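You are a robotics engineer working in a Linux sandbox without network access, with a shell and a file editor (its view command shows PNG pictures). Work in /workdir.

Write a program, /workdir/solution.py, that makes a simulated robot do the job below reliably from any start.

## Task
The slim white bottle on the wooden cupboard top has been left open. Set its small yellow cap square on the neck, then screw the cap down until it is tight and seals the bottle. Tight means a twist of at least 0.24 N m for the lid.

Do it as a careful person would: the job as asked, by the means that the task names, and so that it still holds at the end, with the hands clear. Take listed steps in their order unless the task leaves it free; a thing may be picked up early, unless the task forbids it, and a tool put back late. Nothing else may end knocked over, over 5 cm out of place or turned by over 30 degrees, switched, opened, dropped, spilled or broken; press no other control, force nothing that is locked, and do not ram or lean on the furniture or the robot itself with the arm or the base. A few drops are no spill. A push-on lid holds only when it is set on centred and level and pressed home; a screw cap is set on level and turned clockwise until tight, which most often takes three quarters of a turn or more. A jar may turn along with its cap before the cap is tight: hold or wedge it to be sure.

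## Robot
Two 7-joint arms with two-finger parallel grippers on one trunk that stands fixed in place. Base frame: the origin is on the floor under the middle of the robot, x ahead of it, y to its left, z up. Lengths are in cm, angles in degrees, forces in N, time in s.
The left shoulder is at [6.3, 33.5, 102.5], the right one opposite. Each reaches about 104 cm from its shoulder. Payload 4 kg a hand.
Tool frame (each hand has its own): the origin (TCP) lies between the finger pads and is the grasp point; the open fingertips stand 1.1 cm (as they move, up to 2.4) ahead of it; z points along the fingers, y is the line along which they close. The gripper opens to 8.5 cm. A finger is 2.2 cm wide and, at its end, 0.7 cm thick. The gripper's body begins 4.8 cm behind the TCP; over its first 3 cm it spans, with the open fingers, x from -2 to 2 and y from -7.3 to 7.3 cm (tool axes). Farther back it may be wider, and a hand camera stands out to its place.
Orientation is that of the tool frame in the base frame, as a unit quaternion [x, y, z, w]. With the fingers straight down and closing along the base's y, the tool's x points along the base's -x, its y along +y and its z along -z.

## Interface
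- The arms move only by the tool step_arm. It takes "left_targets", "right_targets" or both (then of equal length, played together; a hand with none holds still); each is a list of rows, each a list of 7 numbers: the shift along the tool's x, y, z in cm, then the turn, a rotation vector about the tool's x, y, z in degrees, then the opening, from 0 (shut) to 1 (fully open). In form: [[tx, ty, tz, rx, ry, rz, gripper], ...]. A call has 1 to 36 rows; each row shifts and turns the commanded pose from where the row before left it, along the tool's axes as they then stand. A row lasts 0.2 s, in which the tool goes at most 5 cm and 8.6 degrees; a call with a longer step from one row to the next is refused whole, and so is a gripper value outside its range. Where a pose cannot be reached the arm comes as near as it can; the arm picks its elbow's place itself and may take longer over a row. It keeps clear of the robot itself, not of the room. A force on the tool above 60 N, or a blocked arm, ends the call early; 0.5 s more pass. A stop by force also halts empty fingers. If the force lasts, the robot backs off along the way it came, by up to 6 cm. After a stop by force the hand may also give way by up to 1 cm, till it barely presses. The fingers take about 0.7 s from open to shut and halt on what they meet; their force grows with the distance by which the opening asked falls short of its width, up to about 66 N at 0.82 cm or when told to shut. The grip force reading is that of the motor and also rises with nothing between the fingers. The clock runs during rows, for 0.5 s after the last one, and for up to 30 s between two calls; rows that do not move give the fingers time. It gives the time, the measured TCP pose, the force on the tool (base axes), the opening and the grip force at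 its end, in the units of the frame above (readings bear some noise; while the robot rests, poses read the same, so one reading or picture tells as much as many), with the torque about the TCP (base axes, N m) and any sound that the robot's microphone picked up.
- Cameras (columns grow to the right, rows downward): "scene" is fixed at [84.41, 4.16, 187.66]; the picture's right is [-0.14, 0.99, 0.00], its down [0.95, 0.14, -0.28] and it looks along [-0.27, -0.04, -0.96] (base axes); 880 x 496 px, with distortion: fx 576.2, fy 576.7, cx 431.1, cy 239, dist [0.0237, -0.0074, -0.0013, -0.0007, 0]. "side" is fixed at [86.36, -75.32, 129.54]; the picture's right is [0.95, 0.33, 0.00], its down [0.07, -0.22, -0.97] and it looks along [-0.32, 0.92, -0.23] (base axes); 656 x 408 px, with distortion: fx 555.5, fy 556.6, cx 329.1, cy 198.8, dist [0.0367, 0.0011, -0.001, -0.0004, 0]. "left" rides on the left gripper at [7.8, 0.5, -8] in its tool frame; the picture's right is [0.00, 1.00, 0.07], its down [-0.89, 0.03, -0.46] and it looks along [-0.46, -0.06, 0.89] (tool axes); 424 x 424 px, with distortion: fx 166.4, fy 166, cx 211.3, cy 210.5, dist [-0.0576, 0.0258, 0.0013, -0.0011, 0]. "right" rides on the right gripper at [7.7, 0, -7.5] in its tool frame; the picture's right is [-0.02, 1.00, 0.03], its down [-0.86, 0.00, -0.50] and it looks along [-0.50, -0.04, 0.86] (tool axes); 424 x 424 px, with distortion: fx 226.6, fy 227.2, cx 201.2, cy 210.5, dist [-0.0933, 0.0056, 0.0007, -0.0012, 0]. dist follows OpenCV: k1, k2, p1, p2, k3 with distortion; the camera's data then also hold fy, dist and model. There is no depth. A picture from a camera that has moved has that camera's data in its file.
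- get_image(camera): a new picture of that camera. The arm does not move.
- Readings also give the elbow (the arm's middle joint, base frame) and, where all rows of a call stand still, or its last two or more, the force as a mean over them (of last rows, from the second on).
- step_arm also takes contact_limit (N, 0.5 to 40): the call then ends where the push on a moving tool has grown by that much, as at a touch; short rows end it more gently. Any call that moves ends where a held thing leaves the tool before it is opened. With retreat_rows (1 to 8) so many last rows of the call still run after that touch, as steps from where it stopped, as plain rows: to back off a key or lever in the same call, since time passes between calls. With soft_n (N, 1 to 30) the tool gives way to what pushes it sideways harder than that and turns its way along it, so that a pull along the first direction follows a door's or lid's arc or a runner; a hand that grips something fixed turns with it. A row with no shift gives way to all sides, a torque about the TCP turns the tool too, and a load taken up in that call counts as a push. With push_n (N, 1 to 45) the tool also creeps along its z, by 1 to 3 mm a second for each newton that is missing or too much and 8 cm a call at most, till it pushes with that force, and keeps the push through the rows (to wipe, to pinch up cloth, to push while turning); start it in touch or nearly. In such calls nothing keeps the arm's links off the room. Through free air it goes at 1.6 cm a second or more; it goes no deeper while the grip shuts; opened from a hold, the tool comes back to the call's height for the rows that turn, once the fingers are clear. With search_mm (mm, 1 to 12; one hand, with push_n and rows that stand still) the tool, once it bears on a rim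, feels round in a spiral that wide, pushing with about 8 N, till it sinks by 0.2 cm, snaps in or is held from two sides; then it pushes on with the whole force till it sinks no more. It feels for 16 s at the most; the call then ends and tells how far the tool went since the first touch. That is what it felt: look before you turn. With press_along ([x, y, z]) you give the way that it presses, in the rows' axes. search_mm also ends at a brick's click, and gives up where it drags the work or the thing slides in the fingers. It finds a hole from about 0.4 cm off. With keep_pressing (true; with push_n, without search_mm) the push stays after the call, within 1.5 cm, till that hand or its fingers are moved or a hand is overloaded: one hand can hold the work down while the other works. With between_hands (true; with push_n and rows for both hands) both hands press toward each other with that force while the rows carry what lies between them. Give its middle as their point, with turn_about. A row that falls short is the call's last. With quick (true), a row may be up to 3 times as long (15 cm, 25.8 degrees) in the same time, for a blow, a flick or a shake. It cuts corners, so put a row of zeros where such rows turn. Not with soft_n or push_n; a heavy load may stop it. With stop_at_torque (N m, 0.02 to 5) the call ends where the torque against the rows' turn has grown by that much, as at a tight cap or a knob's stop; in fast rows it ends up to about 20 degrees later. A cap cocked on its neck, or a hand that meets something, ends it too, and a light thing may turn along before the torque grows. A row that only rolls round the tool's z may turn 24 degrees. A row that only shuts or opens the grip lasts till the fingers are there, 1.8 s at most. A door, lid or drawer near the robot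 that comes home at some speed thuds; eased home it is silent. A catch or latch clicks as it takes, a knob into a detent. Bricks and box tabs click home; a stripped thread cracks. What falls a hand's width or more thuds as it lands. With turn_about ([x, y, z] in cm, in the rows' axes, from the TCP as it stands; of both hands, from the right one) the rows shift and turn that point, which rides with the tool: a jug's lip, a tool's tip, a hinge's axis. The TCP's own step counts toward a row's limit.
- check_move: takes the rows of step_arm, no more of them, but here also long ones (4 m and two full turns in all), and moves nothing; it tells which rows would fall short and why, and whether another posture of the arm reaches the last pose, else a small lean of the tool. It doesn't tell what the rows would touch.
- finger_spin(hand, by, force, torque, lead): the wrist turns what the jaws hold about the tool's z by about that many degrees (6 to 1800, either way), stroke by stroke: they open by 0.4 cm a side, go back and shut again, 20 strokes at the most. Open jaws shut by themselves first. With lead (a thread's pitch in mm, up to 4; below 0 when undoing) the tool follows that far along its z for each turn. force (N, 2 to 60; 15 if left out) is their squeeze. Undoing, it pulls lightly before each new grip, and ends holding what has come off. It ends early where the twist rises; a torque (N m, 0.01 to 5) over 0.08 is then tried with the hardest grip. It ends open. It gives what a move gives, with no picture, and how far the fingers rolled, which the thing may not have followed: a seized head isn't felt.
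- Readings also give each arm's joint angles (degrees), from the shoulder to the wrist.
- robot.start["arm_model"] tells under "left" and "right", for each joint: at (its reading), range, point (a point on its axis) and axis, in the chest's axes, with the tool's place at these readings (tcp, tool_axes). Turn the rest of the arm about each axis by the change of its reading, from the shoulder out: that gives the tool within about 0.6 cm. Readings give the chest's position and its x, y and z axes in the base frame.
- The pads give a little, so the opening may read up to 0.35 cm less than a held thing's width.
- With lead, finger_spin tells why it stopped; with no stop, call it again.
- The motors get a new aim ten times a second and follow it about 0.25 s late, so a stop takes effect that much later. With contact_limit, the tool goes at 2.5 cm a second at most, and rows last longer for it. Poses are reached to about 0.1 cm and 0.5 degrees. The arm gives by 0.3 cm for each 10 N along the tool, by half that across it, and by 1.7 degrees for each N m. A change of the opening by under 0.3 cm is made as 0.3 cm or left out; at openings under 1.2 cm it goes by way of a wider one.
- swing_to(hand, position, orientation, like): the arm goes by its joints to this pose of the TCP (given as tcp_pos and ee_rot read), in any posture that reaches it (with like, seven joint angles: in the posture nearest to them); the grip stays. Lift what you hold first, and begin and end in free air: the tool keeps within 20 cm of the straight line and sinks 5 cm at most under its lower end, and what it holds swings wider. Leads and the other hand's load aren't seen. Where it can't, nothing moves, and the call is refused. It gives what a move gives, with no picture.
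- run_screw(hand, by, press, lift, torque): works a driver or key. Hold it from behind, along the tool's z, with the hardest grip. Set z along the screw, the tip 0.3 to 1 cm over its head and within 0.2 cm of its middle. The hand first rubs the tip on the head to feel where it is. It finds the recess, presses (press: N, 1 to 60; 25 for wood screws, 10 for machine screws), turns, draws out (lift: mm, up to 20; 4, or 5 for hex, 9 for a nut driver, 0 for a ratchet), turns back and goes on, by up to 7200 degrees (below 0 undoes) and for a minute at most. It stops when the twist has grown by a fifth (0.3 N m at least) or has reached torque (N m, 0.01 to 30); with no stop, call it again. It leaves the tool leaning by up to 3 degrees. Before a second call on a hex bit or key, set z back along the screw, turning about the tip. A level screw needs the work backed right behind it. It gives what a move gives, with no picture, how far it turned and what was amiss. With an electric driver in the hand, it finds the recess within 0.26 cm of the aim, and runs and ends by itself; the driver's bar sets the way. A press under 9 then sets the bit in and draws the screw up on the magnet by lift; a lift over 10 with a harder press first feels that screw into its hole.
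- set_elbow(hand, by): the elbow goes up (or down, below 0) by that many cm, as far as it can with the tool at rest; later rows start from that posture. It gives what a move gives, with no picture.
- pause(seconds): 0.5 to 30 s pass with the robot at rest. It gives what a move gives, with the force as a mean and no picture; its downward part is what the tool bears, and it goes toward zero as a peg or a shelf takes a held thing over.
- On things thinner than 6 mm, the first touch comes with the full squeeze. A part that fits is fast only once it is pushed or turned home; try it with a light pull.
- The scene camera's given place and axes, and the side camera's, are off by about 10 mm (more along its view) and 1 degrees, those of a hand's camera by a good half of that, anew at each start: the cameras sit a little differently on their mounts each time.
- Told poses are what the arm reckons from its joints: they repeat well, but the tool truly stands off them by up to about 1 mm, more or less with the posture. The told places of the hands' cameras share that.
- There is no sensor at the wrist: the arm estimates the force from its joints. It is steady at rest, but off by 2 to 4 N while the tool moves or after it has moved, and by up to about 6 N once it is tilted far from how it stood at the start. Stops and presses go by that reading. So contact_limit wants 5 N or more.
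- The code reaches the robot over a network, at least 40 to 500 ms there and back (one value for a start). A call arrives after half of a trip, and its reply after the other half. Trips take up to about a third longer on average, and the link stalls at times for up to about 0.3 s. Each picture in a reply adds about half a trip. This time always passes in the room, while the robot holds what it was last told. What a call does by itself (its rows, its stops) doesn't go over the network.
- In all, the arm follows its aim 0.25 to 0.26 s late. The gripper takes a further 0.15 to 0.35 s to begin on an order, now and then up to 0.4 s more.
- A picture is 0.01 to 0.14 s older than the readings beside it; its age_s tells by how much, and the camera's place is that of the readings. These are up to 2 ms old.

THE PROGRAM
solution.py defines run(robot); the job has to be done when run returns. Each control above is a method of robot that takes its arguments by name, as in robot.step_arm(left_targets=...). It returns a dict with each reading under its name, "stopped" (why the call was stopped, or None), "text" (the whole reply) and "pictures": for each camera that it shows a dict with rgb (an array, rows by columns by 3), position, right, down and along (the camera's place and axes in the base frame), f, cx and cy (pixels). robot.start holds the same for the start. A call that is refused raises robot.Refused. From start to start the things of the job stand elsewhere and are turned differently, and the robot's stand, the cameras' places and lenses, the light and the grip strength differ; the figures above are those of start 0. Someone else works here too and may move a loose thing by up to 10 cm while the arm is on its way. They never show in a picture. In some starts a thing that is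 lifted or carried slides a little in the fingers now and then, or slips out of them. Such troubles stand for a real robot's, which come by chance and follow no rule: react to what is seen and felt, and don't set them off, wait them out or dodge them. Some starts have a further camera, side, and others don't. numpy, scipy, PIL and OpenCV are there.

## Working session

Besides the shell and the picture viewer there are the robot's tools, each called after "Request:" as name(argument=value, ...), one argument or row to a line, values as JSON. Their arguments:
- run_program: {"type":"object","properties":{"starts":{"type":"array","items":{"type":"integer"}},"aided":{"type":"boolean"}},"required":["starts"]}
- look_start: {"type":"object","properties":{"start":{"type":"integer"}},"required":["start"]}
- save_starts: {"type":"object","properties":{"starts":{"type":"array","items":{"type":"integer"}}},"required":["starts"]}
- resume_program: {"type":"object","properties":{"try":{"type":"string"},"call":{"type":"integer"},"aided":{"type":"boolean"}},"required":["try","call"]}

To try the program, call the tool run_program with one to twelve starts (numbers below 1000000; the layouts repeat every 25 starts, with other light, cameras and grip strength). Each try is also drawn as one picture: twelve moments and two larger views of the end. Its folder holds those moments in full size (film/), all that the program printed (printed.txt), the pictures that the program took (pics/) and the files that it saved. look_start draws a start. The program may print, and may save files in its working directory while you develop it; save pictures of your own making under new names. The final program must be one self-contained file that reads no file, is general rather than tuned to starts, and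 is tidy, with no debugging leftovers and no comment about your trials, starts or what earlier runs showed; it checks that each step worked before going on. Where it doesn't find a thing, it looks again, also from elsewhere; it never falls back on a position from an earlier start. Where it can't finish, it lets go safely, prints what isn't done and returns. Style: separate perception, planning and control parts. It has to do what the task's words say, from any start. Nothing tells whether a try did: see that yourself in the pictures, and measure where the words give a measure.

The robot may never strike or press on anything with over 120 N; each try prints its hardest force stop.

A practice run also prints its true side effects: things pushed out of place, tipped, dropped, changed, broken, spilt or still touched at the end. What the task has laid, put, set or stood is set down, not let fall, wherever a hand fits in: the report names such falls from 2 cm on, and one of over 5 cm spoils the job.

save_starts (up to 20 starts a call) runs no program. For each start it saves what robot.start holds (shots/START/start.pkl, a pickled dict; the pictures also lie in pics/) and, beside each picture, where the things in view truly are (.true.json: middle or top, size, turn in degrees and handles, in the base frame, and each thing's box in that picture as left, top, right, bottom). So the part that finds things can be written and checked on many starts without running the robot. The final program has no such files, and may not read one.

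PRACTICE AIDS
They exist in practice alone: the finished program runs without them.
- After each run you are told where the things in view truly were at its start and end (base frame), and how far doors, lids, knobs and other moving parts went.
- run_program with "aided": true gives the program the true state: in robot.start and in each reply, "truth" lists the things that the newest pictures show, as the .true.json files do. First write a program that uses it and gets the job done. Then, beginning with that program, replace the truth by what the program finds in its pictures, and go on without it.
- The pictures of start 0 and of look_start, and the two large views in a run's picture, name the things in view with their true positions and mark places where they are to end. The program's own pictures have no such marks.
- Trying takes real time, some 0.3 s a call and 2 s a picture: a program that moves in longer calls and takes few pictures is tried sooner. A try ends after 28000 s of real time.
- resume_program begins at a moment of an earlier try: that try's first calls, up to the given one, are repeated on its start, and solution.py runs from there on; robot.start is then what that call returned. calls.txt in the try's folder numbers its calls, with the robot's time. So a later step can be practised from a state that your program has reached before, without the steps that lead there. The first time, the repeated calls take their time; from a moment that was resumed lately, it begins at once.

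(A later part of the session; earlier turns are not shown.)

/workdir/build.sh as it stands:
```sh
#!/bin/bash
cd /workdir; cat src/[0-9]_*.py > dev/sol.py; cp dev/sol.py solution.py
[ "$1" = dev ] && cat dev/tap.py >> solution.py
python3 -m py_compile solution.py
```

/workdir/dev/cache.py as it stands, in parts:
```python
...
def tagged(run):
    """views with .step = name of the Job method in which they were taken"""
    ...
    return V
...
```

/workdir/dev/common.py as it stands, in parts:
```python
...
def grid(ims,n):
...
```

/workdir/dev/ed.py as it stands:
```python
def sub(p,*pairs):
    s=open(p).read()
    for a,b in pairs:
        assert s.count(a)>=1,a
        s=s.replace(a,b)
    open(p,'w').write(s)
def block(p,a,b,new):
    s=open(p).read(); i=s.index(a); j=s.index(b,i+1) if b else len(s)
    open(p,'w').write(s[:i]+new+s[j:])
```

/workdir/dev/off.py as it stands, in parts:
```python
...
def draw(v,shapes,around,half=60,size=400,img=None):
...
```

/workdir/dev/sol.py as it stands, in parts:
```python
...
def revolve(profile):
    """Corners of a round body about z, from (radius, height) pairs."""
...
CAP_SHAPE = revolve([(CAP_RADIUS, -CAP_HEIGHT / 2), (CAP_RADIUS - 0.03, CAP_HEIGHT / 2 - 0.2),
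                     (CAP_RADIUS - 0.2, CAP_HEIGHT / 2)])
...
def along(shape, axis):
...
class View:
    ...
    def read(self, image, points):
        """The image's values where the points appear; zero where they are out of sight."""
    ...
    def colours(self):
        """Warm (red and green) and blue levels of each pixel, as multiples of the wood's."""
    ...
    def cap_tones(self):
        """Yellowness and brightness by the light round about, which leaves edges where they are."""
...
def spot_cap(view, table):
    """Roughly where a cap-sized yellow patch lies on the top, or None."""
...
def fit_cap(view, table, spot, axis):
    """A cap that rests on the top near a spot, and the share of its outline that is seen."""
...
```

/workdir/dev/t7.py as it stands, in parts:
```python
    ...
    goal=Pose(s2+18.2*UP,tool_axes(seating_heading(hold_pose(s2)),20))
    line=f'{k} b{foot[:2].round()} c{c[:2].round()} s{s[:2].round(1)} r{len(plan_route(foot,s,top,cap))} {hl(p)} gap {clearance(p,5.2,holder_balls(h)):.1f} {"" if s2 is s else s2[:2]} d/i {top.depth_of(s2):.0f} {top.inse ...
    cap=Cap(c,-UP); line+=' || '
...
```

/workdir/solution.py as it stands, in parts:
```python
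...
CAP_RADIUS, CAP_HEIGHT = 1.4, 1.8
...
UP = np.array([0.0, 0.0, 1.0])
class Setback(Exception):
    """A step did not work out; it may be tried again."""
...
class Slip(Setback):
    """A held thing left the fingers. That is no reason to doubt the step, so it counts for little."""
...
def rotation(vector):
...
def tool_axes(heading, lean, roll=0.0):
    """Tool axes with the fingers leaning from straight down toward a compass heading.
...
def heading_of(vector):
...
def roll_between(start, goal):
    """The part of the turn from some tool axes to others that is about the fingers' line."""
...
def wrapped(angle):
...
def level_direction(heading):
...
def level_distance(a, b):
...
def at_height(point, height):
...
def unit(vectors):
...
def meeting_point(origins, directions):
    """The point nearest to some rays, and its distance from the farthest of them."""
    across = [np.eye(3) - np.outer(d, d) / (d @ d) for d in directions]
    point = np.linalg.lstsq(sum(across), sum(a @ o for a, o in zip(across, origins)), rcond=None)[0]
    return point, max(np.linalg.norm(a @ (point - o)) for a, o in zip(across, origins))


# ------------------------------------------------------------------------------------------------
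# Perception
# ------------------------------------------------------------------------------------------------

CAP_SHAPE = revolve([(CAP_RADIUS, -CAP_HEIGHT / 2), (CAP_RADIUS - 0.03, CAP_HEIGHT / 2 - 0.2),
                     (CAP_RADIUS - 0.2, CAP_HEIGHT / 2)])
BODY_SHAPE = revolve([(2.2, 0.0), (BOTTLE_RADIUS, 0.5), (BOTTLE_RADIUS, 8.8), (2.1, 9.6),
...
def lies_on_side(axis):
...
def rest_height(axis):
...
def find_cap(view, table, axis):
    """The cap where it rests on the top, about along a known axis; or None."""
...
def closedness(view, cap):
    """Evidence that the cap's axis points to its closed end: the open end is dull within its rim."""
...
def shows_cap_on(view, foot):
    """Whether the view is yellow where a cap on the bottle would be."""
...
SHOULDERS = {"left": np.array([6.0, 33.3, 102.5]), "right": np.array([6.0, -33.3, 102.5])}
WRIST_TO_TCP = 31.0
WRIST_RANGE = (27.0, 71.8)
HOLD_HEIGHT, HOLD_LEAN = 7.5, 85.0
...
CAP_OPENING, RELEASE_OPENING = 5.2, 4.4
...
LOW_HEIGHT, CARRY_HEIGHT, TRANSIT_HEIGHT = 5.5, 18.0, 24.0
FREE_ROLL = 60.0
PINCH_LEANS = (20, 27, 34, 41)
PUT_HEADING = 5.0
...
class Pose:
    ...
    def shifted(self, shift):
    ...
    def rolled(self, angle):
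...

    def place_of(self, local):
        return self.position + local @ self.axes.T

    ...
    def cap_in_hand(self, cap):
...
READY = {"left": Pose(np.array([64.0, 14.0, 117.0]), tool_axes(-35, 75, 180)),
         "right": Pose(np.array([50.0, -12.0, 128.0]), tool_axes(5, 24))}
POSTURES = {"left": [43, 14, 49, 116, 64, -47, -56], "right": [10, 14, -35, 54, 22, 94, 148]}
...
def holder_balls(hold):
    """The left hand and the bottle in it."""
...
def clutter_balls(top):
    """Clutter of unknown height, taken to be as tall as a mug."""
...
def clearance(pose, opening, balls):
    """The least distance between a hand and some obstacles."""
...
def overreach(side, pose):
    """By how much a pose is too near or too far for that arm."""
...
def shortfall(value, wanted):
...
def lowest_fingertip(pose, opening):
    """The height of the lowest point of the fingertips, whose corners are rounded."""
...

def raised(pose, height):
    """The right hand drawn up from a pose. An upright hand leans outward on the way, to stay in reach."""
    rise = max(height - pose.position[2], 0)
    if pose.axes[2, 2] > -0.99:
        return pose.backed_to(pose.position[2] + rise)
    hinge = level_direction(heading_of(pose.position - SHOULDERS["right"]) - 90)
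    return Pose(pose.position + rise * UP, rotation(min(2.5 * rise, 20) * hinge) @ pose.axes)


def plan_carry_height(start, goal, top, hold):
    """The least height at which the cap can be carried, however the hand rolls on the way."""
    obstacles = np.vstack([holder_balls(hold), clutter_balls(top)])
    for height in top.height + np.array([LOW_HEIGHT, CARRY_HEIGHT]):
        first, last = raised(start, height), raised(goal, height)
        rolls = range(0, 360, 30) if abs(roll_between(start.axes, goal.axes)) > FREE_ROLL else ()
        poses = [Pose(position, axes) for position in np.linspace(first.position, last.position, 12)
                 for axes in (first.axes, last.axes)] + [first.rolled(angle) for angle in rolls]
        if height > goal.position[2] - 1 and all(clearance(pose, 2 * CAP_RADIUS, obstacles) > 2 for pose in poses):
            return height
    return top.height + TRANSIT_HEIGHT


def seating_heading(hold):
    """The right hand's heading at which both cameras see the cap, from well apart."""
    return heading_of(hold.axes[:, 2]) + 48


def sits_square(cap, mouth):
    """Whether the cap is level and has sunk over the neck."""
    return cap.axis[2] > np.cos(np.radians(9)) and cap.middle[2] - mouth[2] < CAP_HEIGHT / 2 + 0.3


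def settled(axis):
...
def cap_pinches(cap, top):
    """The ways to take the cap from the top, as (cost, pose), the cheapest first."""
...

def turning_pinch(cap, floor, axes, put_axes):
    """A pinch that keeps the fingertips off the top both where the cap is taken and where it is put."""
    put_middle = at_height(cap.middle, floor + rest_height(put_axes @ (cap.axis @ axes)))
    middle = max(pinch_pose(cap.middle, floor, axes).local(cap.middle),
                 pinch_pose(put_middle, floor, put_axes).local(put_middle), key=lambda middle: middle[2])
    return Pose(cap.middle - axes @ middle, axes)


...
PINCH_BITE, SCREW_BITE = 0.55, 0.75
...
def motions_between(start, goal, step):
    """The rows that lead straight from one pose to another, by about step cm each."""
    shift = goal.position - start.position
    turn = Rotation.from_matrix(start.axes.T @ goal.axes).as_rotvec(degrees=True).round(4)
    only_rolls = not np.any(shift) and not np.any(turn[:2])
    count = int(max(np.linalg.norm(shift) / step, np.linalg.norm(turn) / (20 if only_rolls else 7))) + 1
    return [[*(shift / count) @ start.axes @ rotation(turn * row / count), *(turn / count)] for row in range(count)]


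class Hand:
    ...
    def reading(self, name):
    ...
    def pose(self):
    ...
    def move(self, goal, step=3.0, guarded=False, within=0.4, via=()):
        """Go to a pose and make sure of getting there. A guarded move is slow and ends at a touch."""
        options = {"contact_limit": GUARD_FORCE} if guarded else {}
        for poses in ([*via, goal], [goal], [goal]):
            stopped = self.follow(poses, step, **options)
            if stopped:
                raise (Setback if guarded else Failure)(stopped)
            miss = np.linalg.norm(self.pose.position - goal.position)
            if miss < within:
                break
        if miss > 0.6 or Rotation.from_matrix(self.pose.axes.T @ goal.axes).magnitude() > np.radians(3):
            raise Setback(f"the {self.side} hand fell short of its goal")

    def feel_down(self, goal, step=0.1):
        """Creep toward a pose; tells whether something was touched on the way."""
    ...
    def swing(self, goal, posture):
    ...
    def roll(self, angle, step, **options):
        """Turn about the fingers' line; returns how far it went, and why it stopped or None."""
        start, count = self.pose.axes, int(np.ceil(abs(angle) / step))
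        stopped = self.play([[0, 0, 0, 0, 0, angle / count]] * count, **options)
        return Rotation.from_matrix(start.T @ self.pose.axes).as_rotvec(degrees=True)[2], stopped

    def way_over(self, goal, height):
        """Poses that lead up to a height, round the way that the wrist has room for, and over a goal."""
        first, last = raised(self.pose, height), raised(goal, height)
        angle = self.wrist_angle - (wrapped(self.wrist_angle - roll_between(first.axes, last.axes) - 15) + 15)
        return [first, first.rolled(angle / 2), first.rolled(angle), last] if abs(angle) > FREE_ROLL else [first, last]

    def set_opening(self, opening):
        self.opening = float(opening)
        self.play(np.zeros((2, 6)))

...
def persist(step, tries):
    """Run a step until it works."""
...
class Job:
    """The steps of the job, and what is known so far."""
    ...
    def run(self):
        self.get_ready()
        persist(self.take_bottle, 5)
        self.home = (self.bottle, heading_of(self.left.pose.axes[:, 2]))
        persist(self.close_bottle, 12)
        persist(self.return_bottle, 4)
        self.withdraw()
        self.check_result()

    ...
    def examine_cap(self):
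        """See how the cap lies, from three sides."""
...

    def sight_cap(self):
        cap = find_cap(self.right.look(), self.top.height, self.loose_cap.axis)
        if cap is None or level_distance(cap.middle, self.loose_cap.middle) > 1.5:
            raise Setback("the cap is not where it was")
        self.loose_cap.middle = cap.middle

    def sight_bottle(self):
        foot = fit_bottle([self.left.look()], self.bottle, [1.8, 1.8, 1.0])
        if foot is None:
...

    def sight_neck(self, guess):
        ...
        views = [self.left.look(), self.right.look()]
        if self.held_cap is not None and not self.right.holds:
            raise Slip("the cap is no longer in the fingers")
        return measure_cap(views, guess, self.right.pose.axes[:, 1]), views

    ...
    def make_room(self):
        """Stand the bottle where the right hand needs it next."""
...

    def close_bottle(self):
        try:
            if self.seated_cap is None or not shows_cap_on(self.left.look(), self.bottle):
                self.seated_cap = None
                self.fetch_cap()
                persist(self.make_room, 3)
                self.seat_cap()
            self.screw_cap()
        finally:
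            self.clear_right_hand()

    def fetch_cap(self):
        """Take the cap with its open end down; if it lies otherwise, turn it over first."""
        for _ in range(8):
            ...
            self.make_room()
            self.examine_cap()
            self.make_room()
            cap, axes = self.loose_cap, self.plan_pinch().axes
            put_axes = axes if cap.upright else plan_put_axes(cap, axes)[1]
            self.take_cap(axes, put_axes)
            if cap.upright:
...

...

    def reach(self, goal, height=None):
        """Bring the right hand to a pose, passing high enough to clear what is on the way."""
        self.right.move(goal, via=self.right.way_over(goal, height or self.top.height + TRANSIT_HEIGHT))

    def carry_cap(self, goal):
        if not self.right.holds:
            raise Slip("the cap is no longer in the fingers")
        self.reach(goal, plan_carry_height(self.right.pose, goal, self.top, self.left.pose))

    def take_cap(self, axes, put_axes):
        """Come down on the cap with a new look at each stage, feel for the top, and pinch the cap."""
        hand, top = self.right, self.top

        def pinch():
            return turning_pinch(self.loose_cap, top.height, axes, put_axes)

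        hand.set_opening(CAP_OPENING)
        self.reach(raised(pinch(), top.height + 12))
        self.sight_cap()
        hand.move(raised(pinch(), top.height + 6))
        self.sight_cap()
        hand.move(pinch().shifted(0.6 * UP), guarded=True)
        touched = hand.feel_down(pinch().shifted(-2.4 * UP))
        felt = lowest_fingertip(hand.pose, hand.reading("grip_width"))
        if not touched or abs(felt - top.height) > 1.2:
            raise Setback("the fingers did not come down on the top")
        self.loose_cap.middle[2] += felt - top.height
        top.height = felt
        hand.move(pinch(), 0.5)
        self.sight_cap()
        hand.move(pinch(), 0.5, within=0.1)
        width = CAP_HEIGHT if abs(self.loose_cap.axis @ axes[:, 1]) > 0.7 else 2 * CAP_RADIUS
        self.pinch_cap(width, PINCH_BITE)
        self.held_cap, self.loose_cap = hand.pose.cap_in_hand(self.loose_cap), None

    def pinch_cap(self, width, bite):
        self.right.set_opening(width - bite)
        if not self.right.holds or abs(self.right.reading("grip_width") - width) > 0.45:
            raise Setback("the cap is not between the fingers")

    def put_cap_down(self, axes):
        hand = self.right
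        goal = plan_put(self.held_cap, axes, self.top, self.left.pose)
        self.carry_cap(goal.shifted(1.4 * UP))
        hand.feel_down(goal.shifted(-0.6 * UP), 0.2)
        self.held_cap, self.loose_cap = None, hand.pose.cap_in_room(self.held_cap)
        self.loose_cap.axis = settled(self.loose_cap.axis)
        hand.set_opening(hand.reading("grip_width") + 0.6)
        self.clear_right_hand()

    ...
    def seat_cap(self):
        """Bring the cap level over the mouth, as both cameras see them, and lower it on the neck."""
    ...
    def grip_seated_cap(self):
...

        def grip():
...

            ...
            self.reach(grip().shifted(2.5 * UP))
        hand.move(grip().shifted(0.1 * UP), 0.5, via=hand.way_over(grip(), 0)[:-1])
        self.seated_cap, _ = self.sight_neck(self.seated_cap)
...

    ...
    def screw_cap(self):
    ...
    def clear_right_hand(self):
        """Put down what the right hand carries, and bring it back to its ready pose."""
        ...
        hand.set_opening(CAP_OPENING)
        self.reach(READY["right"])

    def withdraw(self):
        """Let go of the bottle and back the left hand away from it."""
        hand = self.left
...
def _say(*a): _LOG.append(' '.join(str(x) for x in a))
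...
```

View /tmp/o.png

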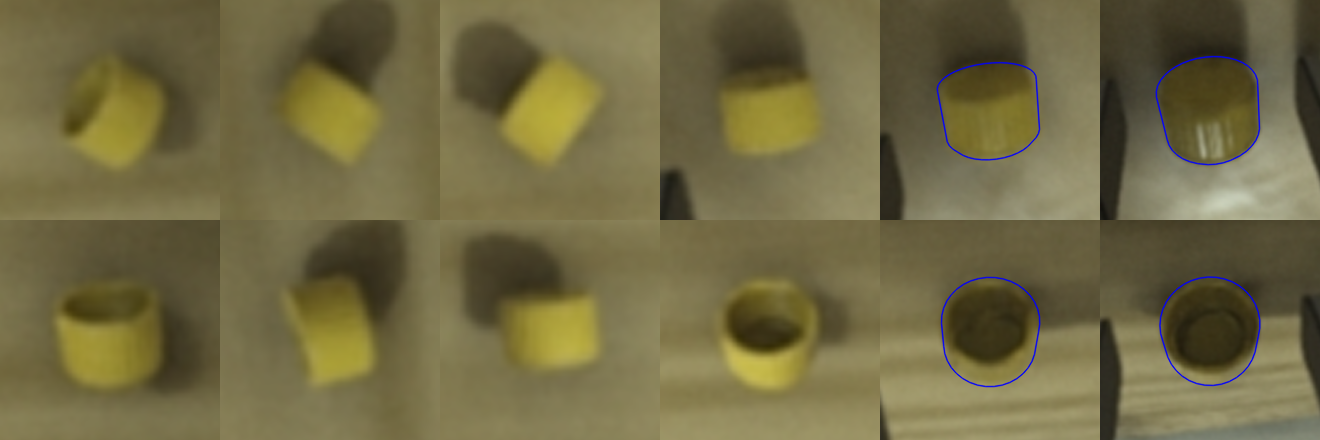

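```bash
cd /workdir/dev; cat > /tmp/e.py <<'E'
from ed import *
H,P,L,C=[f'/workdir/src/{n}.py' for n in ('0_head','1_perception','2_planning','3_control')]
sub(H,('''    return point, max(np.linalg.norm(a @ (point - o)) for a, o in zip(across, origins))
''','''    return point, max(np.linalg.norm(a @ (point - o)) for a, o in zip(across, origins))


def meeting_point_at(height, origins, directions):
    """The point at some height that is nearest to some rays; a short ray counts the most."""
    across = [(np.eye(3) - np.outer(d, d) / (d @ d)) / (d @ d) for d in directions]
    pull = sum(a @ (o - height * UP) for a, o in zip(across, origins))
    return np.append(np.linalg.solve(sum(across)[:2, :2], pull[:2]), height)
'''))
block(L,'def raised','def seating_heading','''def raised(pose, height):
    """The right hand drawn up from a pose. To stay in reach it backs a little or, if upright, leans outward."""
    rise = max(height - pose.position[2], 0)
    if pose.axes[2, 2] > -0.99:
        return pose.shifted(rise * (UP - 0.364 * level_direction(heading_of(pose.axes[:, 2]))))
    hinge = level_direction(heading_of(pose.position - SHOULDERS["right"]) - 90)
    return Pose(pose.position + rise * UP, rotation(np.clip(2.5 * (rise - 4), 0, 20) * hinge) @ pose.axes)


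def way_over(start, goal, height, wrist_angle):
    """Poses that lead up to a height, round the way that the wrist has room for, and over a goal."""
    first, last = raised(start, height), raised(goal, height)
    angle = wrist_angle - (wrapped(wrist_angle - roll_between(first.axes, last.axes) - 15) + 15)
    return [first, first.rolled(angle / 2), first.rolled(angle), last] if abs(angle) > 60 else [first, last]


def way_clearance(way, opening, balls):
    return min(clearance(start.toward(goal, share), opening, balls)
               for start, goal in zip(way, way[1:]) for share in np.linspace(0, 1, 10))


def plan_carry(start, goal, wrist_angle, top, hold):
    """The lowest free way on which to carry the cap."""
    obstacles = np.vstack([holder_balls(hold), clutter_balls(top)])
    for height in top.height + np.array([LOW_HEIGHT, CARRY_HEIGHT, TRANSIT_HEIGHT]):
        way = way_over(start, goal, max(height, goal.position[2]), wrist_angle)
        if way_clearance(way, 2 * CAP_RADIUS, obstacles) > 2:
            break
    return way


''')
sub(L,('FREE_ROLL = 60.0\n',''),
('''    def place_of(self''','''    def turn_to(self, goal):
        """The rotation vector, in this pose's axes, that leads to another's."""
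        return Rotation.from_matrix(self.axes.T @ goal.axes).as_rotvec(degrees=True)

    def toward(self, goal, share):
        return Pose(self.position + share * (goal.position - self.position),
                    self.axes @ rotation(share * self.turn_to(goal)))

    def place_of(self'''),
('''def turning_pinch''','''def plan_end_look(cap, top, hold):
    """A pose from which the right hand's camera looks at an end of a cap that lies on its side."""
    obstacles = np.vstack([holder_balls(hold), clutter_balls(top)])

    def cost(pose):
        sight = unit(pose.place_of(CAMERA_PLACE) - cap.middle)
        return (abs(abs(sight @ cap.axis) - 0.7) + overreach("right", pose)
                + shortfall(clearance(pose, CAP_OPENING, obstacles), 2))

    poses = [raised(pinch, top.height + height).rolled(angle) for _, pinch in cap_pinches(cap, top)
             for height in (8, 12, CARRY_HEIGHT) for angle in (0, 90, 180, 270)]
    return min((pose.shifted(2 * pose.axes[:, 0] * [1, 1, 0]) for pose in poses), key=cost)


def turning_pinch'''),
('WRIST_RANGE =','CAMERA_PLACE = np.array([7.7, 0.0, -7.7])\nWRIST_RANGE ='))
block(C,'    def way_over','    def set_opening','')
sub(C,('Rotation.from_matrix(start.axes.T @ goal.axes).as_rotvec(degrees=True).round(4)','start.turn_to(goal).round(4)'),
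('Rotation.from_matrix(self.pose.axes.T @ goal.axes).magnitude() > np.radians(3)','np.linalg.norm(self.pose.turn_to(goal)) > 3'),
('''        start, count = self.pose.axes, int''','''        start, count = self.pose, int'''),
('Rotation.from_matrix(start.T @ self.pose.axes).as_rotvec(degrees=True)[2], stopped','start.turn_to(self.pose)[2], stopped'),
('''        self.right.move(goal, via=self.right.way_over(goal, height or self.top.height + TRANSIT_HEIGHT))
''','''        hand = self.right
        hand.move(goal, via=way_over(hand.pose, goal, self.top.height + TRANSIT_HEIGHT, hand.wrist_angle))
'''),('def reach(self, goal, height=None)','def reach(self, goal)'),
('''        if not self.right.holds:
            raise Slip("the cap is no longer in the fingers")
        self.reach(goal, plan_carry_height(self.right.pose, goal, self.top, self.left.pose))
''','''        hand = self.right
        self.check_grip()
        hand.move(goal, via=plan_carry(hand.pose, goal, hand.wrist_angle, self.top, self.left.pose))

    def check_grip(self):
        if self.held_cap is not None and not self.right.holds:
            raise Slip("the cap is no longer in the fingers")
'''),
('''        if self.held_cap is not None and not self.right.holds:
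            raise Slip("the cap is no longer in the fingers")
        return measure_cap''','''        self.check_grip()
        return measure_cap'''),
('via=hand.way_over(grip(), 0)[:-1])','via=way_over(hand.pose, grip(), 0, hand.wrist_angle)[:-1])'),
('''        persist(self.close_bottle, 12)
''','''        persist(self.close_bottle, 12)
        persist(self.clear_right_hand, 2)
'''),
('''        self.reach(READY["right"])
''','''        self.reach(READY["right"])
        if np.abs(np.subtract(hand.reading("joint angles"), POSTURES["right"])).max() > 50:
            hand.swing(READY["right"], POSTURES["right"])
'''))
block(C,'    def close_bottle','    def fetch_cap','''    def close_bottle(self):
        self.clear_right_hand()
        if self.seated_cap is None or not shows_cap_on(self.left.look(), self.bottle):
            self.seated_cap = None
            self.fetch_cap()
            persist(self.make_room, 3)
            self.seat_cap()
        self.screw_cap()

''')
sub(C,('''            self.examine_cap()
            self.make_room()
''','''            self.examine_cap()
            self.make_room()
            if lies_on_side(self.loose_cap.axis):
                self.examine_end()
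'''))
block(C,'    def sight_cap','    def sight_bottle','''    def examine_end(self):
        """See which end of a cap on its side is the closed one."""
        self.reach(plan_end_look(self.loose_cap, self.top, self.left.pose))
        view = self.right.look()
        cap = self.sight_cap(view)
        if closedness(view, cap) < 0:
            self.loose_cap.axis = -self.loose_cap.axis

    def sight_cap(self, view):
        cap = find_cap(view, self.top.height, self.loose_cap.axis)
        if cap is None or level_distance(cap.middle, self.loose_cap.middle) > 1.5:
            raise Setback("the cap is not where it was")
        return cap

''')
block(C,'    def take_cap(','    def pinch_cap','''    def take_cap(self, axes, put_axes):
        """Come down on the cap with a new look at each stage, feel for the top, and pinch the cap."""
        hand, top, cap = self.right, self.top, self.loose_cap
        eyes, sights = [], []

        def pinch():
            return turning_pinch(cap, top.height, axes, put_axes)

        def look():
            view = hand.look()
            eyes.append(view.position)
            sights.append(self.sight_cap(view).middle - view.position)
            cap.middle = meeting_point_at(top.height + rest_height(cap.axis), eyes, sights)

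        self.reach(raised(pinch(), top.height + 12))
        look()
        hand.move(raised(pinch(), top.height + 6.5))
        look()
        hand.move(pinch().shifted(0.6 * UP), guarded=True)
        touched = hand.feel_down(pinch().shifted(-2.4 * UP))
        felt = lowest_fingertip(hand.pose, hand.reading("grip_width"))
        if not touched or abs(felt - top.height) > 1.2:
            raise Setback("the fingers did not come down on the top")
        cap.middle[2] += felt - top.height
        top.height = felt
        hand.move(pinch(), 0.5)
        look()
        hand.move(pinch(), 0.5, within=0.1)
        self.pinch_cap(CAP_HEIGHT if abs(cap.axis @ axes[:, 1]) > 0.7 else 2 * CAP_RADIUS, PINCH_BITE)
        self.held_cap, self.loose_cap = hand.pose.cap_in_hand(cap), None

''')
E
PYTHONPATH=. python3 /tmp/e.py; cat > flip.py <<'E'

# first turn the cap upside down by lying about its axis, then let the program recover
_ex, _end, _put = Job.examine_cap, Job.examine_end, Job.put_cap_down
def _ex2(self):
    _ex(self)
    if getattr(self, 'nput', 0) == 0 and self.loose_cap.upright: self.loose_cap.axis = -UP
def _end2(self):
    _end(self); n = getattr(self, 'nput', 0); c = self.loose_cap
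    _say('  END', n, c.axis, 'truth', {1: -1, 2: 1, 4: 1, 5: -1}.get(n))
    _say('>> extra')
    for s in (1, -1):
        p = Pose(at_height(c.middle, self.top.height + 8) + 2 * s * c.axis, tool_axes(heading_of(-s * c.axis), 0))
        if overreach('right', p) == 0:
            self.right.move(p, via=way_over(self.right.pose, p, self.top.height + 12, self.right.wrist_angle)); self.right.look()
    if n in (1, 2): c.axis = c.axis * np.sign(c.axis[0]) * (1 if n == 1 else -1)
def _put2(self, axes):
    _put(self, axes); self.nput = getattr(self, 'nput', 0) + 1
Job.examine_cap, Job.examine_end, Job.put_cap_down = _ex2, _end2, _put2
E
sed -i 's/H{plan_carry_height(p,goal,top,hold_pose(s2))-top.height:.0f}/H{plan_carry(p,goal,130,top,hold_pose(s2))[0].position[2]-top.height:.0f}/; s/line+=f.({s\[0\]:.0f},{s\[1\]:.0f}) /line+=f'"'"'h{plan_carry(p,q.shifted(1.4*UP),130,top,h)[0].position[2]-top.height:.0f} /' t7.py; cd ..; ./build.sh dev; cat dev/flip.py >> solution.py; cd dev; python3 t7.py
```

```text
0 b[87. -4.] c[ 76. -13.] s[61. -4.] r1 1/20 gap 3.3  d/i 9 25 H18 || h6 1/34>(64,-6) h6 5/0>(64,-6) h6 5/34>(64,-6)  0.3s
1 b[59.  3.] c[72. -2.] s[63.  9.] r1 10/20 gap 3.4 [63. -8.] d/i 10 14 H24 || h6 10/34>(65,-8) h6 5/0>(65,-8) h6 5/34>(65,-8)  0.4s
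21 b[73.  7.] c[82.  5.] s[70. 15.] r1 12/34 gap 3.3 [62. -5.] d/i 5 2 H24 || h18 12/34>(63,-1) h6 5/0>(63,0) h6 4/34>(63,-1)  0.3s
2 b[67.  5.] c[74. -7.] s[58.  2.] r1 5/20 gap 4.6  d/i 10 23 H18 || h6 5/34>(63,-11) h6 5/0>(63,-11) h6 5/34>(63,-11)  0.2s
4 b[71. -2.] c[70. -9.] s[59. -1.] r1 5/20 gap 3.3  d/i 6 26 H18 || h6 5/34>(69,-17) h6 5/0>(69,-17) h6 4/34>(69,-17)  0.3s
5 b[ 84. -19.] c[ 77. -18.] s[63. -7.] r2 -2/20 gap 3.8  d/i 9 25 H18 || h6 -2/34>(69,-25) h6 5/0>(69,-25) h6 4/34>(69,-25)  0.3s
6 b[ 90. -16.] c[ 74. -14.] s[62. -5.] r2 0/20 gap 3.0  d/i 10 23 H18 || h6 0/34>(65,-10) h6 5/0>(65,-10) h6 4/34>(65,-10)  0.3s
7 b[ 86. -21.] c[ 73. -23.] s[ 65. -12.] r1 -6/20 gap 3.3  d/i 13 26 H18 || h6 -6/34>(64,-17) h6 5/0>(64,-17) h6 4/34>(64,-17)  0.3s
8 b[ 76. -18.] c[ 66. -19.] s[61. -6.] r1 -1/20 gap 3.6  d/i 13 25 H18 || h6 -1/34>(64,-21) h6 5/0>(64,-21) h6 5/34>(64,-21)  0.5s
10 b[78. 10.] c[71. -2.] s[76. 11.] r1 11/20 gap 3.7 [62. -5.] d/i 11 18 H18 || h6 11/34>(69,-16) h6 5/0>(69,-16) h6 4/34>(69,-16)  0.3s
11 b[ 88. -19.] c[ 71. -21.] s[63. -9.] r1 -3/20 gap 3.4  d/i 8 26 H18 || h6 -3/34>(67,-24) h6 5/0>(67,-25) h6 4/34>(67,-24)  0.3s
12 b[73. -4.] c[ 75. -19.] s[64. -9.] r1 -3/20 gap 3.2  d/i 10 25 H18 || h6 -3/34>(69,-18) h6 5/0>(69,-18) h6 5/34>(69,-18)  0.2s
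13 b[93.  4.] c[68. -0.] s[55.  6.] r2 12/20 gap 3.2  d/i 7 29 H18 || h6 12/34>(60,-3) h6 5/0>(60,-3) h6 5/34>(60,-3)  0.3s
14 b[68. -1.] c[70. -8.] s[58.  0.] r1 6/20 gap 3.7  d/i 8 31 H18 || h6 6/34>(65,-11) h6 5/0>(67,-24) h6 5/34>(65,-11)  0.3s
15 b[85.  4.] c[75.  5.] s[54.  6.] r2 13/27 gap 3.0  d/i 6 23 H18 || h6 13/34>(66,-9) h6 5/0>(66,-9) h6 5/34>(66,-9)  0.2s
16 b[78. 10.] c[76.  2.] s[55.  6.] r1 12/27 gap 3.4  d/i 5 27 H18 || h18 12/34>(65,-5) h6 5/0>(65,-5) h6 4/34>(65,-5)  0.2s
17 b[81.  9.] c[64. -5.] s[55.  5.] r1 11/20 gap 3.0  d/i 8 28 H18 || h6 11/34>(63,-2) h6 5/0>(65,-17) h6 5/0>(63,-1) h6 4/34>(63,-2)  0.5s
18 b[54.  6.] c[ 78. -11.] s[61. -3.] r1 2/20 gap 3.2  d/i 11 25 H18 || h6 2/34>(67,-15) h6 5/0>(67,-16) h6 5/34>(67,-15)  0.2s
20 b[60.  5.] c[69.  5.] s[59. 14.] r1 15/20 gap 3.4 [58.  1.] d/i 10 20 H18 || h18 15/34>(63,-9) h6 5/0>(63,-9) h6 4/34>(63,-9)  0.6s
22 b[68.  3.] c[67. -7.] s[57.  3.] r1 8/20 gap 3.6  d/i 9 31 H18 || h6 8/34>(65,-20) h6 5/0>(65,-23) h6 4/34>(65,-21)  0.4s
9 b[ 84. -12.] c[ 72. -15.] s[62. -6.] r1 0/20 gap 3.4  d/i 13 24 H18 || h6 0/34>(64,-14) h6 5/0>(64,-14) h6 4/34>(64,-14)  0.3s
3 b[ 57. -16.] c[ 75. -10.] s[60. -2.] r1 3/20 gap 3.1  d/i 10 28 H18 || h6 3/34>(66,-23) h6 5/0>(66,-23) h6 4/34>(66,-23)  0.4s
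19 b[63.  9.] c[74.  7.] s[62. 15.] r1 15/27 gap 3.5 [ 64. -11.] d/i 10 6 H24 || h18 15/34>(66,-8) h6 5/0>(66,-8) h6 5/34>(66,-8)  0.3s
```

Request:
run_program(
  starts=[27,29,31],
)

```text
start 27: the program ran to its end; ended at 620 s after 319 calls; force stops 0; side effects: none; picture: runs/025_start27/film.png
truly, at the start (base frame, cm): micellar water bottle middle [67.0, 5.4, 97.3], turned 44.0 degrees; teaspoon middle [66.4, -25.9, 91.3], turned 172.0 degrees; mug middle [68.0, -35.2, 95.4], turned -40.0 degrees
truly, at the end (base frame, cm): micellar water bottle middle [60.1, 13.0, 97.3], turned 46.0 degrees; lid middle [78.3, 17.6, 98.1], turned -78.0 degrees; lid middle [77.4, 24.4, 98.1], turned -121.0 degrees; oil dropper bottle middle [78.3, 17.6, 94.6], turned -78.0 degrees; oil dropper bottle middle [77.4, 24.4, 94.6], turned -121.0 degrees; scent diffuser mist key middle [77.7, 37.2, 94.3], slid to -0.0 (shut 0.0, open 0.2); lid middle [62.8, -10.9, 92.0], turned 95.0 degrees; scent diffuser lid middle [85.7, 40.6, 103.4], turned to -0.0 degrees (shut 0.0, open 80.0); scent diffuser middle [83.9, 40.5, 95.8], turned -87.0 degrees; teaspoon middle [66.4, -25.9, 91.3], turned 172.0 degrees; mug middle [68.0, -35.2, 95.4], turned -40.0 degrees; mint tea box middle [98.4, 11.2, 145.6], turned -92.0 degrees; camomile box middle [97.4, 22.9, 145.6], turned -90.0 degrees
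truly, parts that move: scent diffuser mist key slides from 0 (shut) to 2 (open) mm: -0 at the start, -0 to -0 on the way, -0 at the end; scent diffuser lid turns from 0 (shut) to 80 (open) degrees: -0 at the start, -0 to -0 on the way, -0 at the end
Not done: the cap is not on the bottle (the cap could not be turned open end down).

start 29: the program ran to its end; ended at 856 s after 466 calls; force stops 0; side effects: none; picture: runs/025_start29/film.png
truly, at the start (base frame, cm): micellar water bottle middle [71.8, -2.4, 98.2], turned -174.0 degrees; mug middle [64.3, -42.1, 96.3], turned -53.0 degrees
truly, at the end (base frame, cm): micellar water bottle middle [64.2, 12.9, 98.2], turned -174.0 degrees; lid middle [90.1, 17.7, 99.0], turned -31.0 degrees; lid middle [91.1, 10.9, 99.0], turned -113.0 degrees; scent diffuser mist key middle [83.1, 30.7, 95.3], slid to -0.0 (shut 0.0, open 0.2); oil dropper bottle middle [90.1, 17.7, 95.6], turned -31.0 degrees; oil dropper bottle middle [91.1, 10.9, 95.6], turned -113.0 degrees; scent diffuser lid middle [91.2, 33.9, 104.4], turned to -0.0 degrees (shut 0.0, open 80.0); scent diffuser middle [89.4, 33.9, 96.8], turned -89.0 degrees; lid middle [68.9, -19.8, 93.0], turned 94.0 degrees; teaspoon middle [71.3, -28.8, 92.3], turned -178.0 degrees
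truly, parts that move: scent diffuser mist key slides from 0 (shut) to 2 (open) mm: -0 at the start, -0 to -0 on the way, -0 at the end; scent diffuser lid turns from 0 (shut) to 80 (open) degrees: -0 at the start, -0 to -0 on the way, -0 at the end
Trying again: the cap is not where it was
Trying again: the cap is not where it was
Trying again: the cap is not where it was
Trying again: the cap is not where it was
Trying again: the cap is not where it was
Trying again: the cap is not where it was
Trying again: the cap is not where it was
Trying again: the cap is not where it was
Trying again: the cap is not where it was
Trying again: the cap is not where it was
Trying again: the cap is not where it was
Not done: the cap is not on the bottle (the cap is not where it was).

start 31: the program ran to its end; ended at 619 s after 314 calls; force stops 0; side effects: nail remover was pushed out of place; picture: runs/025_start31/film.png
truly, at the start (base frame, cm): micellar water bottle middle [89.9, -15.8, 97.3], turned 10.0 degrees; teaspoon middle [59.2, -30.1, 91.4], turned 158.0 degrees; mug middle [60.4, -45.7, 95.4], turned -98.0 degrees
truly, at the end (base frame, cm): 
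truly, parts that move: scent diffuser mist key slides from 0 (shut) to 2 (open) mm: -0 at the start, -0 to -0 on the way, -0 at the end; scent diffuser lid turns from 0 (shut) to 80 (open) degrees: -0 at the start, -0 to -0 on the way, -0 at the end
Not done: the cap is not on the bottle (the cap could not be turned open end down).
```

```bash
cd /workdir; for s in 27 29 31; do echo == $s; grep 'find_cap_lie\|END\|closedness\|! sight_cap\|! examine\|>> put_cap' runs/025_start$s/log.txt | sed 's/ [0-9.]*s$//; s/  = closedness//; s/  = find_cap_lie Cap//; s/[][(),]//g' | awk '/^ -?0\.[0-9]*$/{printf "%s",$0; next} /put_cap/{print " PUT"; next} {printf " | %s |",$0}' | tr -s ' ' | cut -c1-330; done; cd dev; cat > t9.py <<'E'
from cache import *
ims=[]
for r in sys.argv[1:]:
  T=tagged(r); L=open(f'/workdir/runs/{r}/log.txt').read()
  z=float(re.search(r'plan_stand \[.* ([\d.]+) *\]',L)[1])
  ids=[int(re.search(r'shot (\d+)',b)[1]) for b in L.split('>> examine_end')[1:5]]
  row=[]
  for i in ids:
    for v in [T[i]]+[w for w in T[i+1:i+3] if w.step=='extra']:
      s=spot_cap(v,z)
      if s is None: print('nospot',v.name); continue
      c,u=fit_cap(v,z,s,np.array([1.,0,0])); d=np.linalg.norm(v.position-c.middle)
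      print(v.name,c.middle,c.axis,'sup %.2f facing %.2f cl %.2f'%(u,unit(v.position-c.middle)@c.axis,closedness(v,c)))
      row.append(draw(v,[],c.middle,2.6*v.focal[0]/d,130))
  ims+=(row+[np.zeros((130,130,3),np.uint8)]*12)[:10]
cv2.imwrite('/tmp/o.png',grid(ims,10))
E
python3 t9.py 025_start27 025_start29 025_start31
```

```text
== 27
 0.20 0.23 0.25 | 74.46 -7.21 91.52 0. 0. 1. | PUT
 -0.10 -0.03 0.04 | 63.02 -9.73 92.21 -0.99 -0.14 -0. | 0.17 | END 1 -0.99 -0.14 -0. truth -1 | PUT
 0.12 -0.06 -0.04 | 63.23 -10.92 92.02 1. -0. 0. | 0.14 | END 2 1. -0. 0. truth 1 | PUT
 -0.08 -0.23 -0.25 | 63.17 -11.03 91.56 -0. -0. -1. | PUT
 -0.10 -0.03 0.04 | 62.91 -10.9 92.18 -0.99 -0.12 -0. | 0.08 | END 4 -0.99 -0.12 -0. truth 1 | PUT
 -0.07 -0.23 -0.25 | 63.43 -11.12 91.54 -0. -0. -1. | PUT
 -0.09 -0.02 0.04 | 62.86 -10.89 92.17 -0.99 -0.13 -0. | 0.07 | END 6 -0.99 -0.13 -0. truth None | PUT
 -0.01 -0.23 -0.25 | 63.24 -9.67 91.51 -0. -0. -1. | PUT
== 29
 0.20 0.23 0.25 | 70.22 -9.14 92.4 0. 0. 1. | PUT
 0.09 0.02 -0.03 | 69.11 -19.04 93.05 -1. -0.08 0. | 0.17 | END 1 -1. -0.08 0. truth -1 | PUT
 0.02 -0.09 -0.05 | 69.3 -17.99 92.87 -0.99 -0.13 -0. | 0.10 | END 2 -0.99 -0.13 -0. truth 1 | | ! sight_cap Setback'the cap is not where it was' | 0.06 0.10 0.05 | 69.21 -17.98 92.87 -0.99 -0.13 0. | 0.06 | END 2 -0.99 -0.13 0. truth 1 | PUT
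 -0.11 -0.23 -0.25 | 69.46 -19.7 92.4 -0. -0. -1. | PUT
 -0.07 -0.02 0.04 | 68.89 -19.14 93.05 -0.99 -0.1 -0. | 0.10 | END 4 -0.99 -0.1 -0. truth 1 | | ! sight_cap Setback'the cap is not where it was' | 0.05 -0.09 -0.05 | 68.92 -19.13 93.05 -1. -0.09 -0. | 0.04 | END 4 -1. -0.09 -0. truth 1 | | ! sight_cap Setback'the cap is not where it was' | 0.07 -0.09 -0.05 | 68.91 -19.12 93.05 -
 -0.12 -0.23 -0.25 | 69.44 -18.84 92.43 -0. -0. -1. | PUT
 -0.08 -0.02 0.03 | 69.05 -19.79 93.08 -1. -0.06 -0. | 0.03 | END 6 -1. -0.06 -0. truth None | | ! sight_cap Setback'the cap is not where it was' | 0.06 -0.09 -0.05 | 69. -19.77 93.08 -1. -0.05 -0. | 0.05 | END 6 -1. -0.05 -0. truth None | | ! sight_cap Setback'the cap is not where it was' | 0.09 -0.10 -0.05 | 69.04 -19.75 93.08
== 31
 0.20 0.22 0.25 | 74.27 -13.89 91.54 0. 0. 1. | PUT
 0.11 0.03 -0.04 | 63.89 -15.2 92.25 -1. -0.05 0. | 0.18 | END 1 -1. -0.05 0. truth -1 | PUT
 -0.11 -0.03 0.04 | 69.1 -21.04 92.07 -1. -0.08 -0. | 0.18 | END 2 -1. -0.08 -0. truth 1 | PUT
 -0.05 -0.08 -0.04 | 69.32 -18.13 92.04 -0.99 -0.14 -0. | 0.18 | END 3 -0.99 -0.14 -0. truth None | PUT
 0.09 -0.22 -0.25 | 64.27 -14.94 91.53 -0. -0. -1. | PUT
 -0.11 -0.03 0.04 | 63.84 -15.41 92.23 -1. -0.08 -0. | 0.18 | END 5 -1. -0.08 -0. truth -1 | PUT
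 0.05 -0.22 -0.25 | 64.29 -14.99 91.54 -0. -0. -1. | PUT
 -0.11 -0.03 0.04 | 63.93 -15.09 92.25 -1. -0.09 -0. | 0.17 | END 7 -1. -0.09 -0. truth None | PUT
start27:24 [63.08 -9.96 92.01] [1.   0.06 0.  ] sup 0.94 facing -0.70 cl -0.17
start27:25 [63.1  -9.9  92.01] [1.   0.08 0.  ] sup 0.95 facing -0.56 cl -0.14
start27:26 [63.11 -9.8  92.01] [1.   0.07 0.  ] sup 0.96 facing 0.55 cl -0.02
start27:34 [ 63.11 -11.06  92.01] [ 1.   -0.05  0.  ] sup 1.00 facing -0.70 cl 0.14
start27:35 [ 63.24 -10.94  92.01] [1.   0.03 0.  ] sup 0.99 facing 0.56 cl 0.14
start27:36 [ 63.19 -10.99  92.01] [1.   0.04 0.  ] sup 0.95 facing -0.56 cl 0.09
start27:53 [ 62.83 -11.04  92.01] [1.   0.03 0.  ] sup 0.96 facing -0.70 cl 0.09
start27:54 [ 62.87 -10.98  92.01] [1.   0.07 0.  ] sup 0.99 facing -0.55 cl 0.03
start27:55 [ 62.89 -10.95  92.01] [1.   0.06 0.  ] sup 1.00 facing 0.56 cl 0.14
start27:72 [ 62.73 -11.07  92.01] [1.   0.02 0.  ] sup 0.97 facing -0.70 cl 0.09
start27:73 [ 62.77 -11.01  92.01] [1.   0.06 0.  ] sup 1.00 facing -0.55 cl 0.03
start27:74 [ 62.83 -10.92  92.01] [0.99 0.1  0.  ] sup 0.97 facing 0.56 cl 0.14
start29:24 [ 68.99 -19.08  92.94] [1.   0.04 0.  ] sup 1.00 facing -0.68 cl -0.17
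start29:25 [ 69.05 -19.06  92.94] [1.   0.08 0.  ] sup 0.95 facing -0.53 cl -0.13
start29:33 [ 68.87 -17.99  92.94] [ 1.   -0.04  0.  ] sup 0.97 facing -0.67 cl 0.08
start29:34 [ 69.01 -17.99  92.94] [1.   0.07 0.  ] sup 0.93 facing -0.53 cl 0.04
start29:41 [ 68.85 -18.    92.94] [ 1.   -0.03  0.  ] sup 0.97 facing -0.68 cl 0.08
start29:42 [ 69.01 -17.99  92.94] [1.  0.1 0. ] sup 0.95 facing -0.53 cl 0.02
start29:59 [ 68.55 -19.15  92.94] [ 1.   -0.06  0.  ] sup 0.99 facing -0.67 cl 0.06
start29:60 [ 68.69 -19.16  92.94] [0.99 0.11 0.  ] sup 0.94 facing -0.52 cl -0.03
start31:24 [ 63.91 -15.03  92.08] [1.   0.06 0.  ] sup 1.00 facing -0.72 cl -0.18
start31:25 [ 63.97 -15.06  92.08] [1.  0.1 0. ] sup 0.96 facing -0.56 cl -0.14
start31:26 [ 64.06 -15.12  92.08] [1.   0.08 0.  ] sup 0.91 facing 0.56 cl 0.06
start31:34 [ 68.89 -20.94  92.08] [1.   0.05 0.  ] sup 1.00 facing -0.71 cl -0.05
start31:35 [ 69.   -20.98  92.08] [0.99 0.1  0.  ] sup 1.00 facing -0.57 cl -0.05
start31:36 [ 69.16 -20.99  92.08] [1.   0.08 0.  ] sup 1.00 facing 0.57 cl 0.14
start31:44 [ 68.98 -18.02  92.08] [0.99 0.11 0.  ] sup 1.00 facing -0.71 cl -0.04
start31:45 [ 69.11 -18.03  92.08] [0.99 0.11 0.  ] sup 1.00 facing -0.56 cl -0.05
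start31:62 [ 63.6  -15.29  92.08] [1.   0.01 0.  ] sup 1.00 facing -0.71 cl -0.01
start31:63 [ 63.68 -15.33  92.08] [1.   0.08 0.  ] sup 1.00 facing -0.56 cl -0.01
start31:64 [ 63.91 -15.35  92.08] [1.   0.07 0.  ] sup 1.00 facing 0.56 cl 0.14
```

View /tmp/o.png

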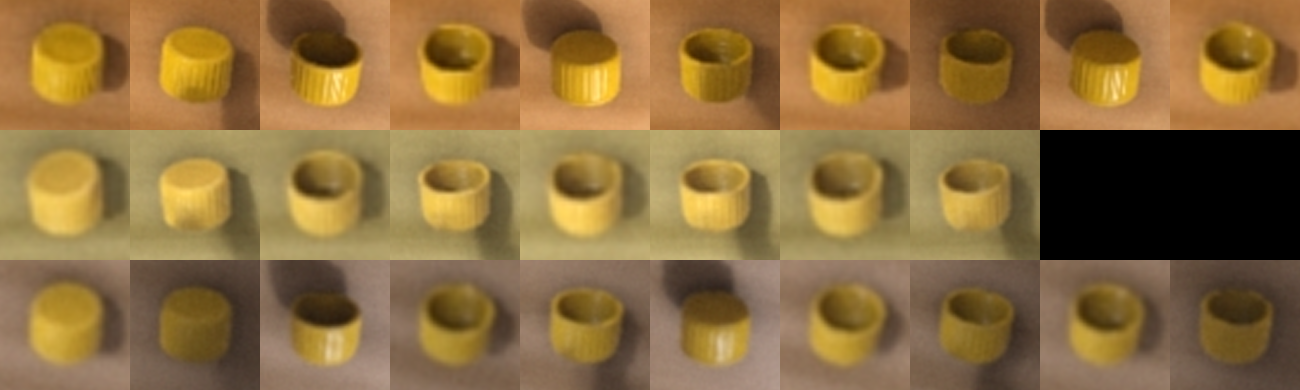

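```bash
cd /workdir/dev; cat > t10.py <<'E'
from cache import *
def feats(v,cap):
    sight=unit(v.position-cap.middle); f=sight@cap.axis; warm,blue=v.colours()
    end=cap.middle+np.sign(f)*.9*cap.axis; sp=along(revolve([(1,0)]),cap.axis)
    a=v.read(warm,end+np.multiply.outer([0.3,0.55,0.8,1.0,1.15],sp))
    b=v.read(warm,end+np.multiply.outer([0.3,0.55,0.8],sp))
    c=v.read(warm,end+np.multiply.outer([1.0,1.15,1.3],sp)).max(axis=0)
    return abs(f),np.percentile(a,10)/np.percentile(a,85),np.percentile(b,10)/np.percentile(b,90),np.percentile(b,10)/np.median(c)
for r in sys.argv[1:]:
  T=tagged(r); L=open(f'/workdir/runs/{r}/log.txt').read()
  z=float(re.search(r'plan_stand \[.* ([\d.]+) *\]',L)[1])
  ids=[int(re.search(r'shot (\d+)',b)[1]) for b in L.split('>> examine_end')[1:4]]
  res={True:[],False:[]}
  for n,i in enumerate(ids):
    ax=np.array([-1. if n==0 else 1.,0,0])
    for v in T[i-3:i+1]+[w for w in T[i+1:i+3] if w.step=='extra']:
      s=spot_cap(v,z)
      if v.side!='right' or s is None: continue
      for sg in (1,-1):
        c,u=fit_cap(v,z,s,sg*ax); F=feats(v,c)
        if F[0]>.3: res[unit(v.position-c.middle)@ax>0].append(F)
  for k in res:
    A=np.array(res[k])
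    for nm,m in(('far',A[:,0]<.5),('near',A[:,0]>.5)):
      if m.any(): print(r,'closed' if k else 'open',nm,m.sum(),A[m].min(0)[1:],A[m].max(0)[1:])
E
python3 t10.py 025_start27 025_start29 025_start31; grep -B12 -m1 '! sight_cap' ../runs/025_start29/log.txt | cut -c1-120
```

```text
025_start27 closed far 2 [0.87 0.94 0.96] [0.88 0.94 0.98]
025_start27 closed near 8 [0.81 0.86 0.78] [0.88 0.93 0.98]
025_start27 open far 4 [0.55 0.51 0.52] [0.71 0.71 0.76]
025_start27 open near 12 [0.52 0.54 0.45] [0.73 0.76 0.78]
025_start29 closed far 2 [0.85 0.91 0.93] [0.87 0.92 0.93]
025_start29 closed near 4 [0.86 0.92 0.96] [0.89 0.94 0.98]
025_start29 open far 4 [0.65 0.6  0.6 ] [0.69 0.66 0.67]
025_start29 open near 12 [0.59 0.62 0.62] [0.66 0.74 0.8 ]
025_start31 closed far 2 [0.82 0.89 0.94] [0.86 0.9  0.96]
025_start31 closed near 6 [0.77 0.87 0.77] [0.87 0.91 0.97]
025_start31 open far 4 [0.63 0.63 0.59] [0.81 0.81 0.82]
025_start31 open near 12 [0.65 0.68 0.48] [0.73 0.76 0.78]
 #108 shot 35 right
>> sight_cap
  = spot_cap [ 68.8  -17.8   92.57] 0.0s
  = fit_outline ([ 68.75 -17.95  92.87  -7.02] 0.89) 0.0s
  = find_cap Cap([ 68.75 -17.95  92.87] [-1.   -0.01  0.  ]) 0.1s
  = sight_cap Cap([ 68.75 -17.95  92.87] [-1.   -0.01  0.  ]) 0.1s
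 #109 R 208.1 [66.1, -18.32, 97.98] F [-0.4, -0.6, 0.0] w 5.19 0.0 q67 [35.6, 128.9] ey -38.2
 #110 shot 36 right
>> sight_cap
  = spot_cap [ 68.4  -18.6   92.57] 0.0s
  = fit_outline ([ 68.77 -17.95  92.87  -6.45] 0.55) 0.0s
  = find_cap None 0.1s
  ! sight_cap Setback('the cap is not where it was')
```

```bash
cd /workdir/dev; cat > t9.py <<'E'
from cache import *
T=tagged('025_start29'); ims=[]
for i in (35,36):
    v=T[i]; c,u=fit_cap(v,91.47,np.array([68.75,-17.95,92.87]),np.array([-1.,0,0])); d=np.linalg.norm(v.position-c.middle); print(u)
    sh=[(along(CAP_SHAPE,c.axis)+c.middle,(255,0,0))]
    ims+=[draw(v,sh,c.middle,4*v.focal[0]/d,260),draw(v,sh,c.middle,4*v.focal[0]/d,260,v.cap_tones()[...,0]+.2)]
cv2.imwrite('/tmp/o.png',grid(ims,4))
E
python3 t9.py; cd ..; for s in 27 29 31; do grep -B1 '= find_cap ' runs/025_start$s/log.txt | grep fit_outline | sed 's/.*\] \([0-9.]*\)).*/\1/' | tr '\n' ' '; echo; done
```

```text
0.8875
0.5875
0.91 0.88 0.78 1.00 0.99 0.94 0.88 1.00 1.00 0.96 0.74 0.95 0.96 0.95 0.96 1.00 0.93 0.70 0.95 0.94 0.97 0.99 1.00 0.93 0.71 0.97 0.96 0.95 
0.96 0.93 0.69 1.00 0.95 0.96 0.81 0.97 0.89 0.55 0.99 0.99 0.57 0.62 0.90 0.88 0.84 1.00 0.88 0.53 1.00 0.90 0.55 1.00 0.89 0.54 0.96 0.86 0.50 0.97 0.90 0.64 0.60 0.90 0.90 0.89 1.00 0.95 0.49 0.99 0.91 0.55 1.00 0.99 0.53 1.00 0.90 0.47 0.99 0.94 0.49 0.97 0.97 0.53 1.00 0.90 0.49 
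0.99 0.99 0.59 1.00 0.96 0.93 0.99 1.00 1.00 0.97 0.82 1.00 1.00 0.85 0.62 0.97 1.00 0.97 1.00 1.00 0.80 0.59 1.00 1.00 0.99 1.00 1.00 0.89 0.60 
```

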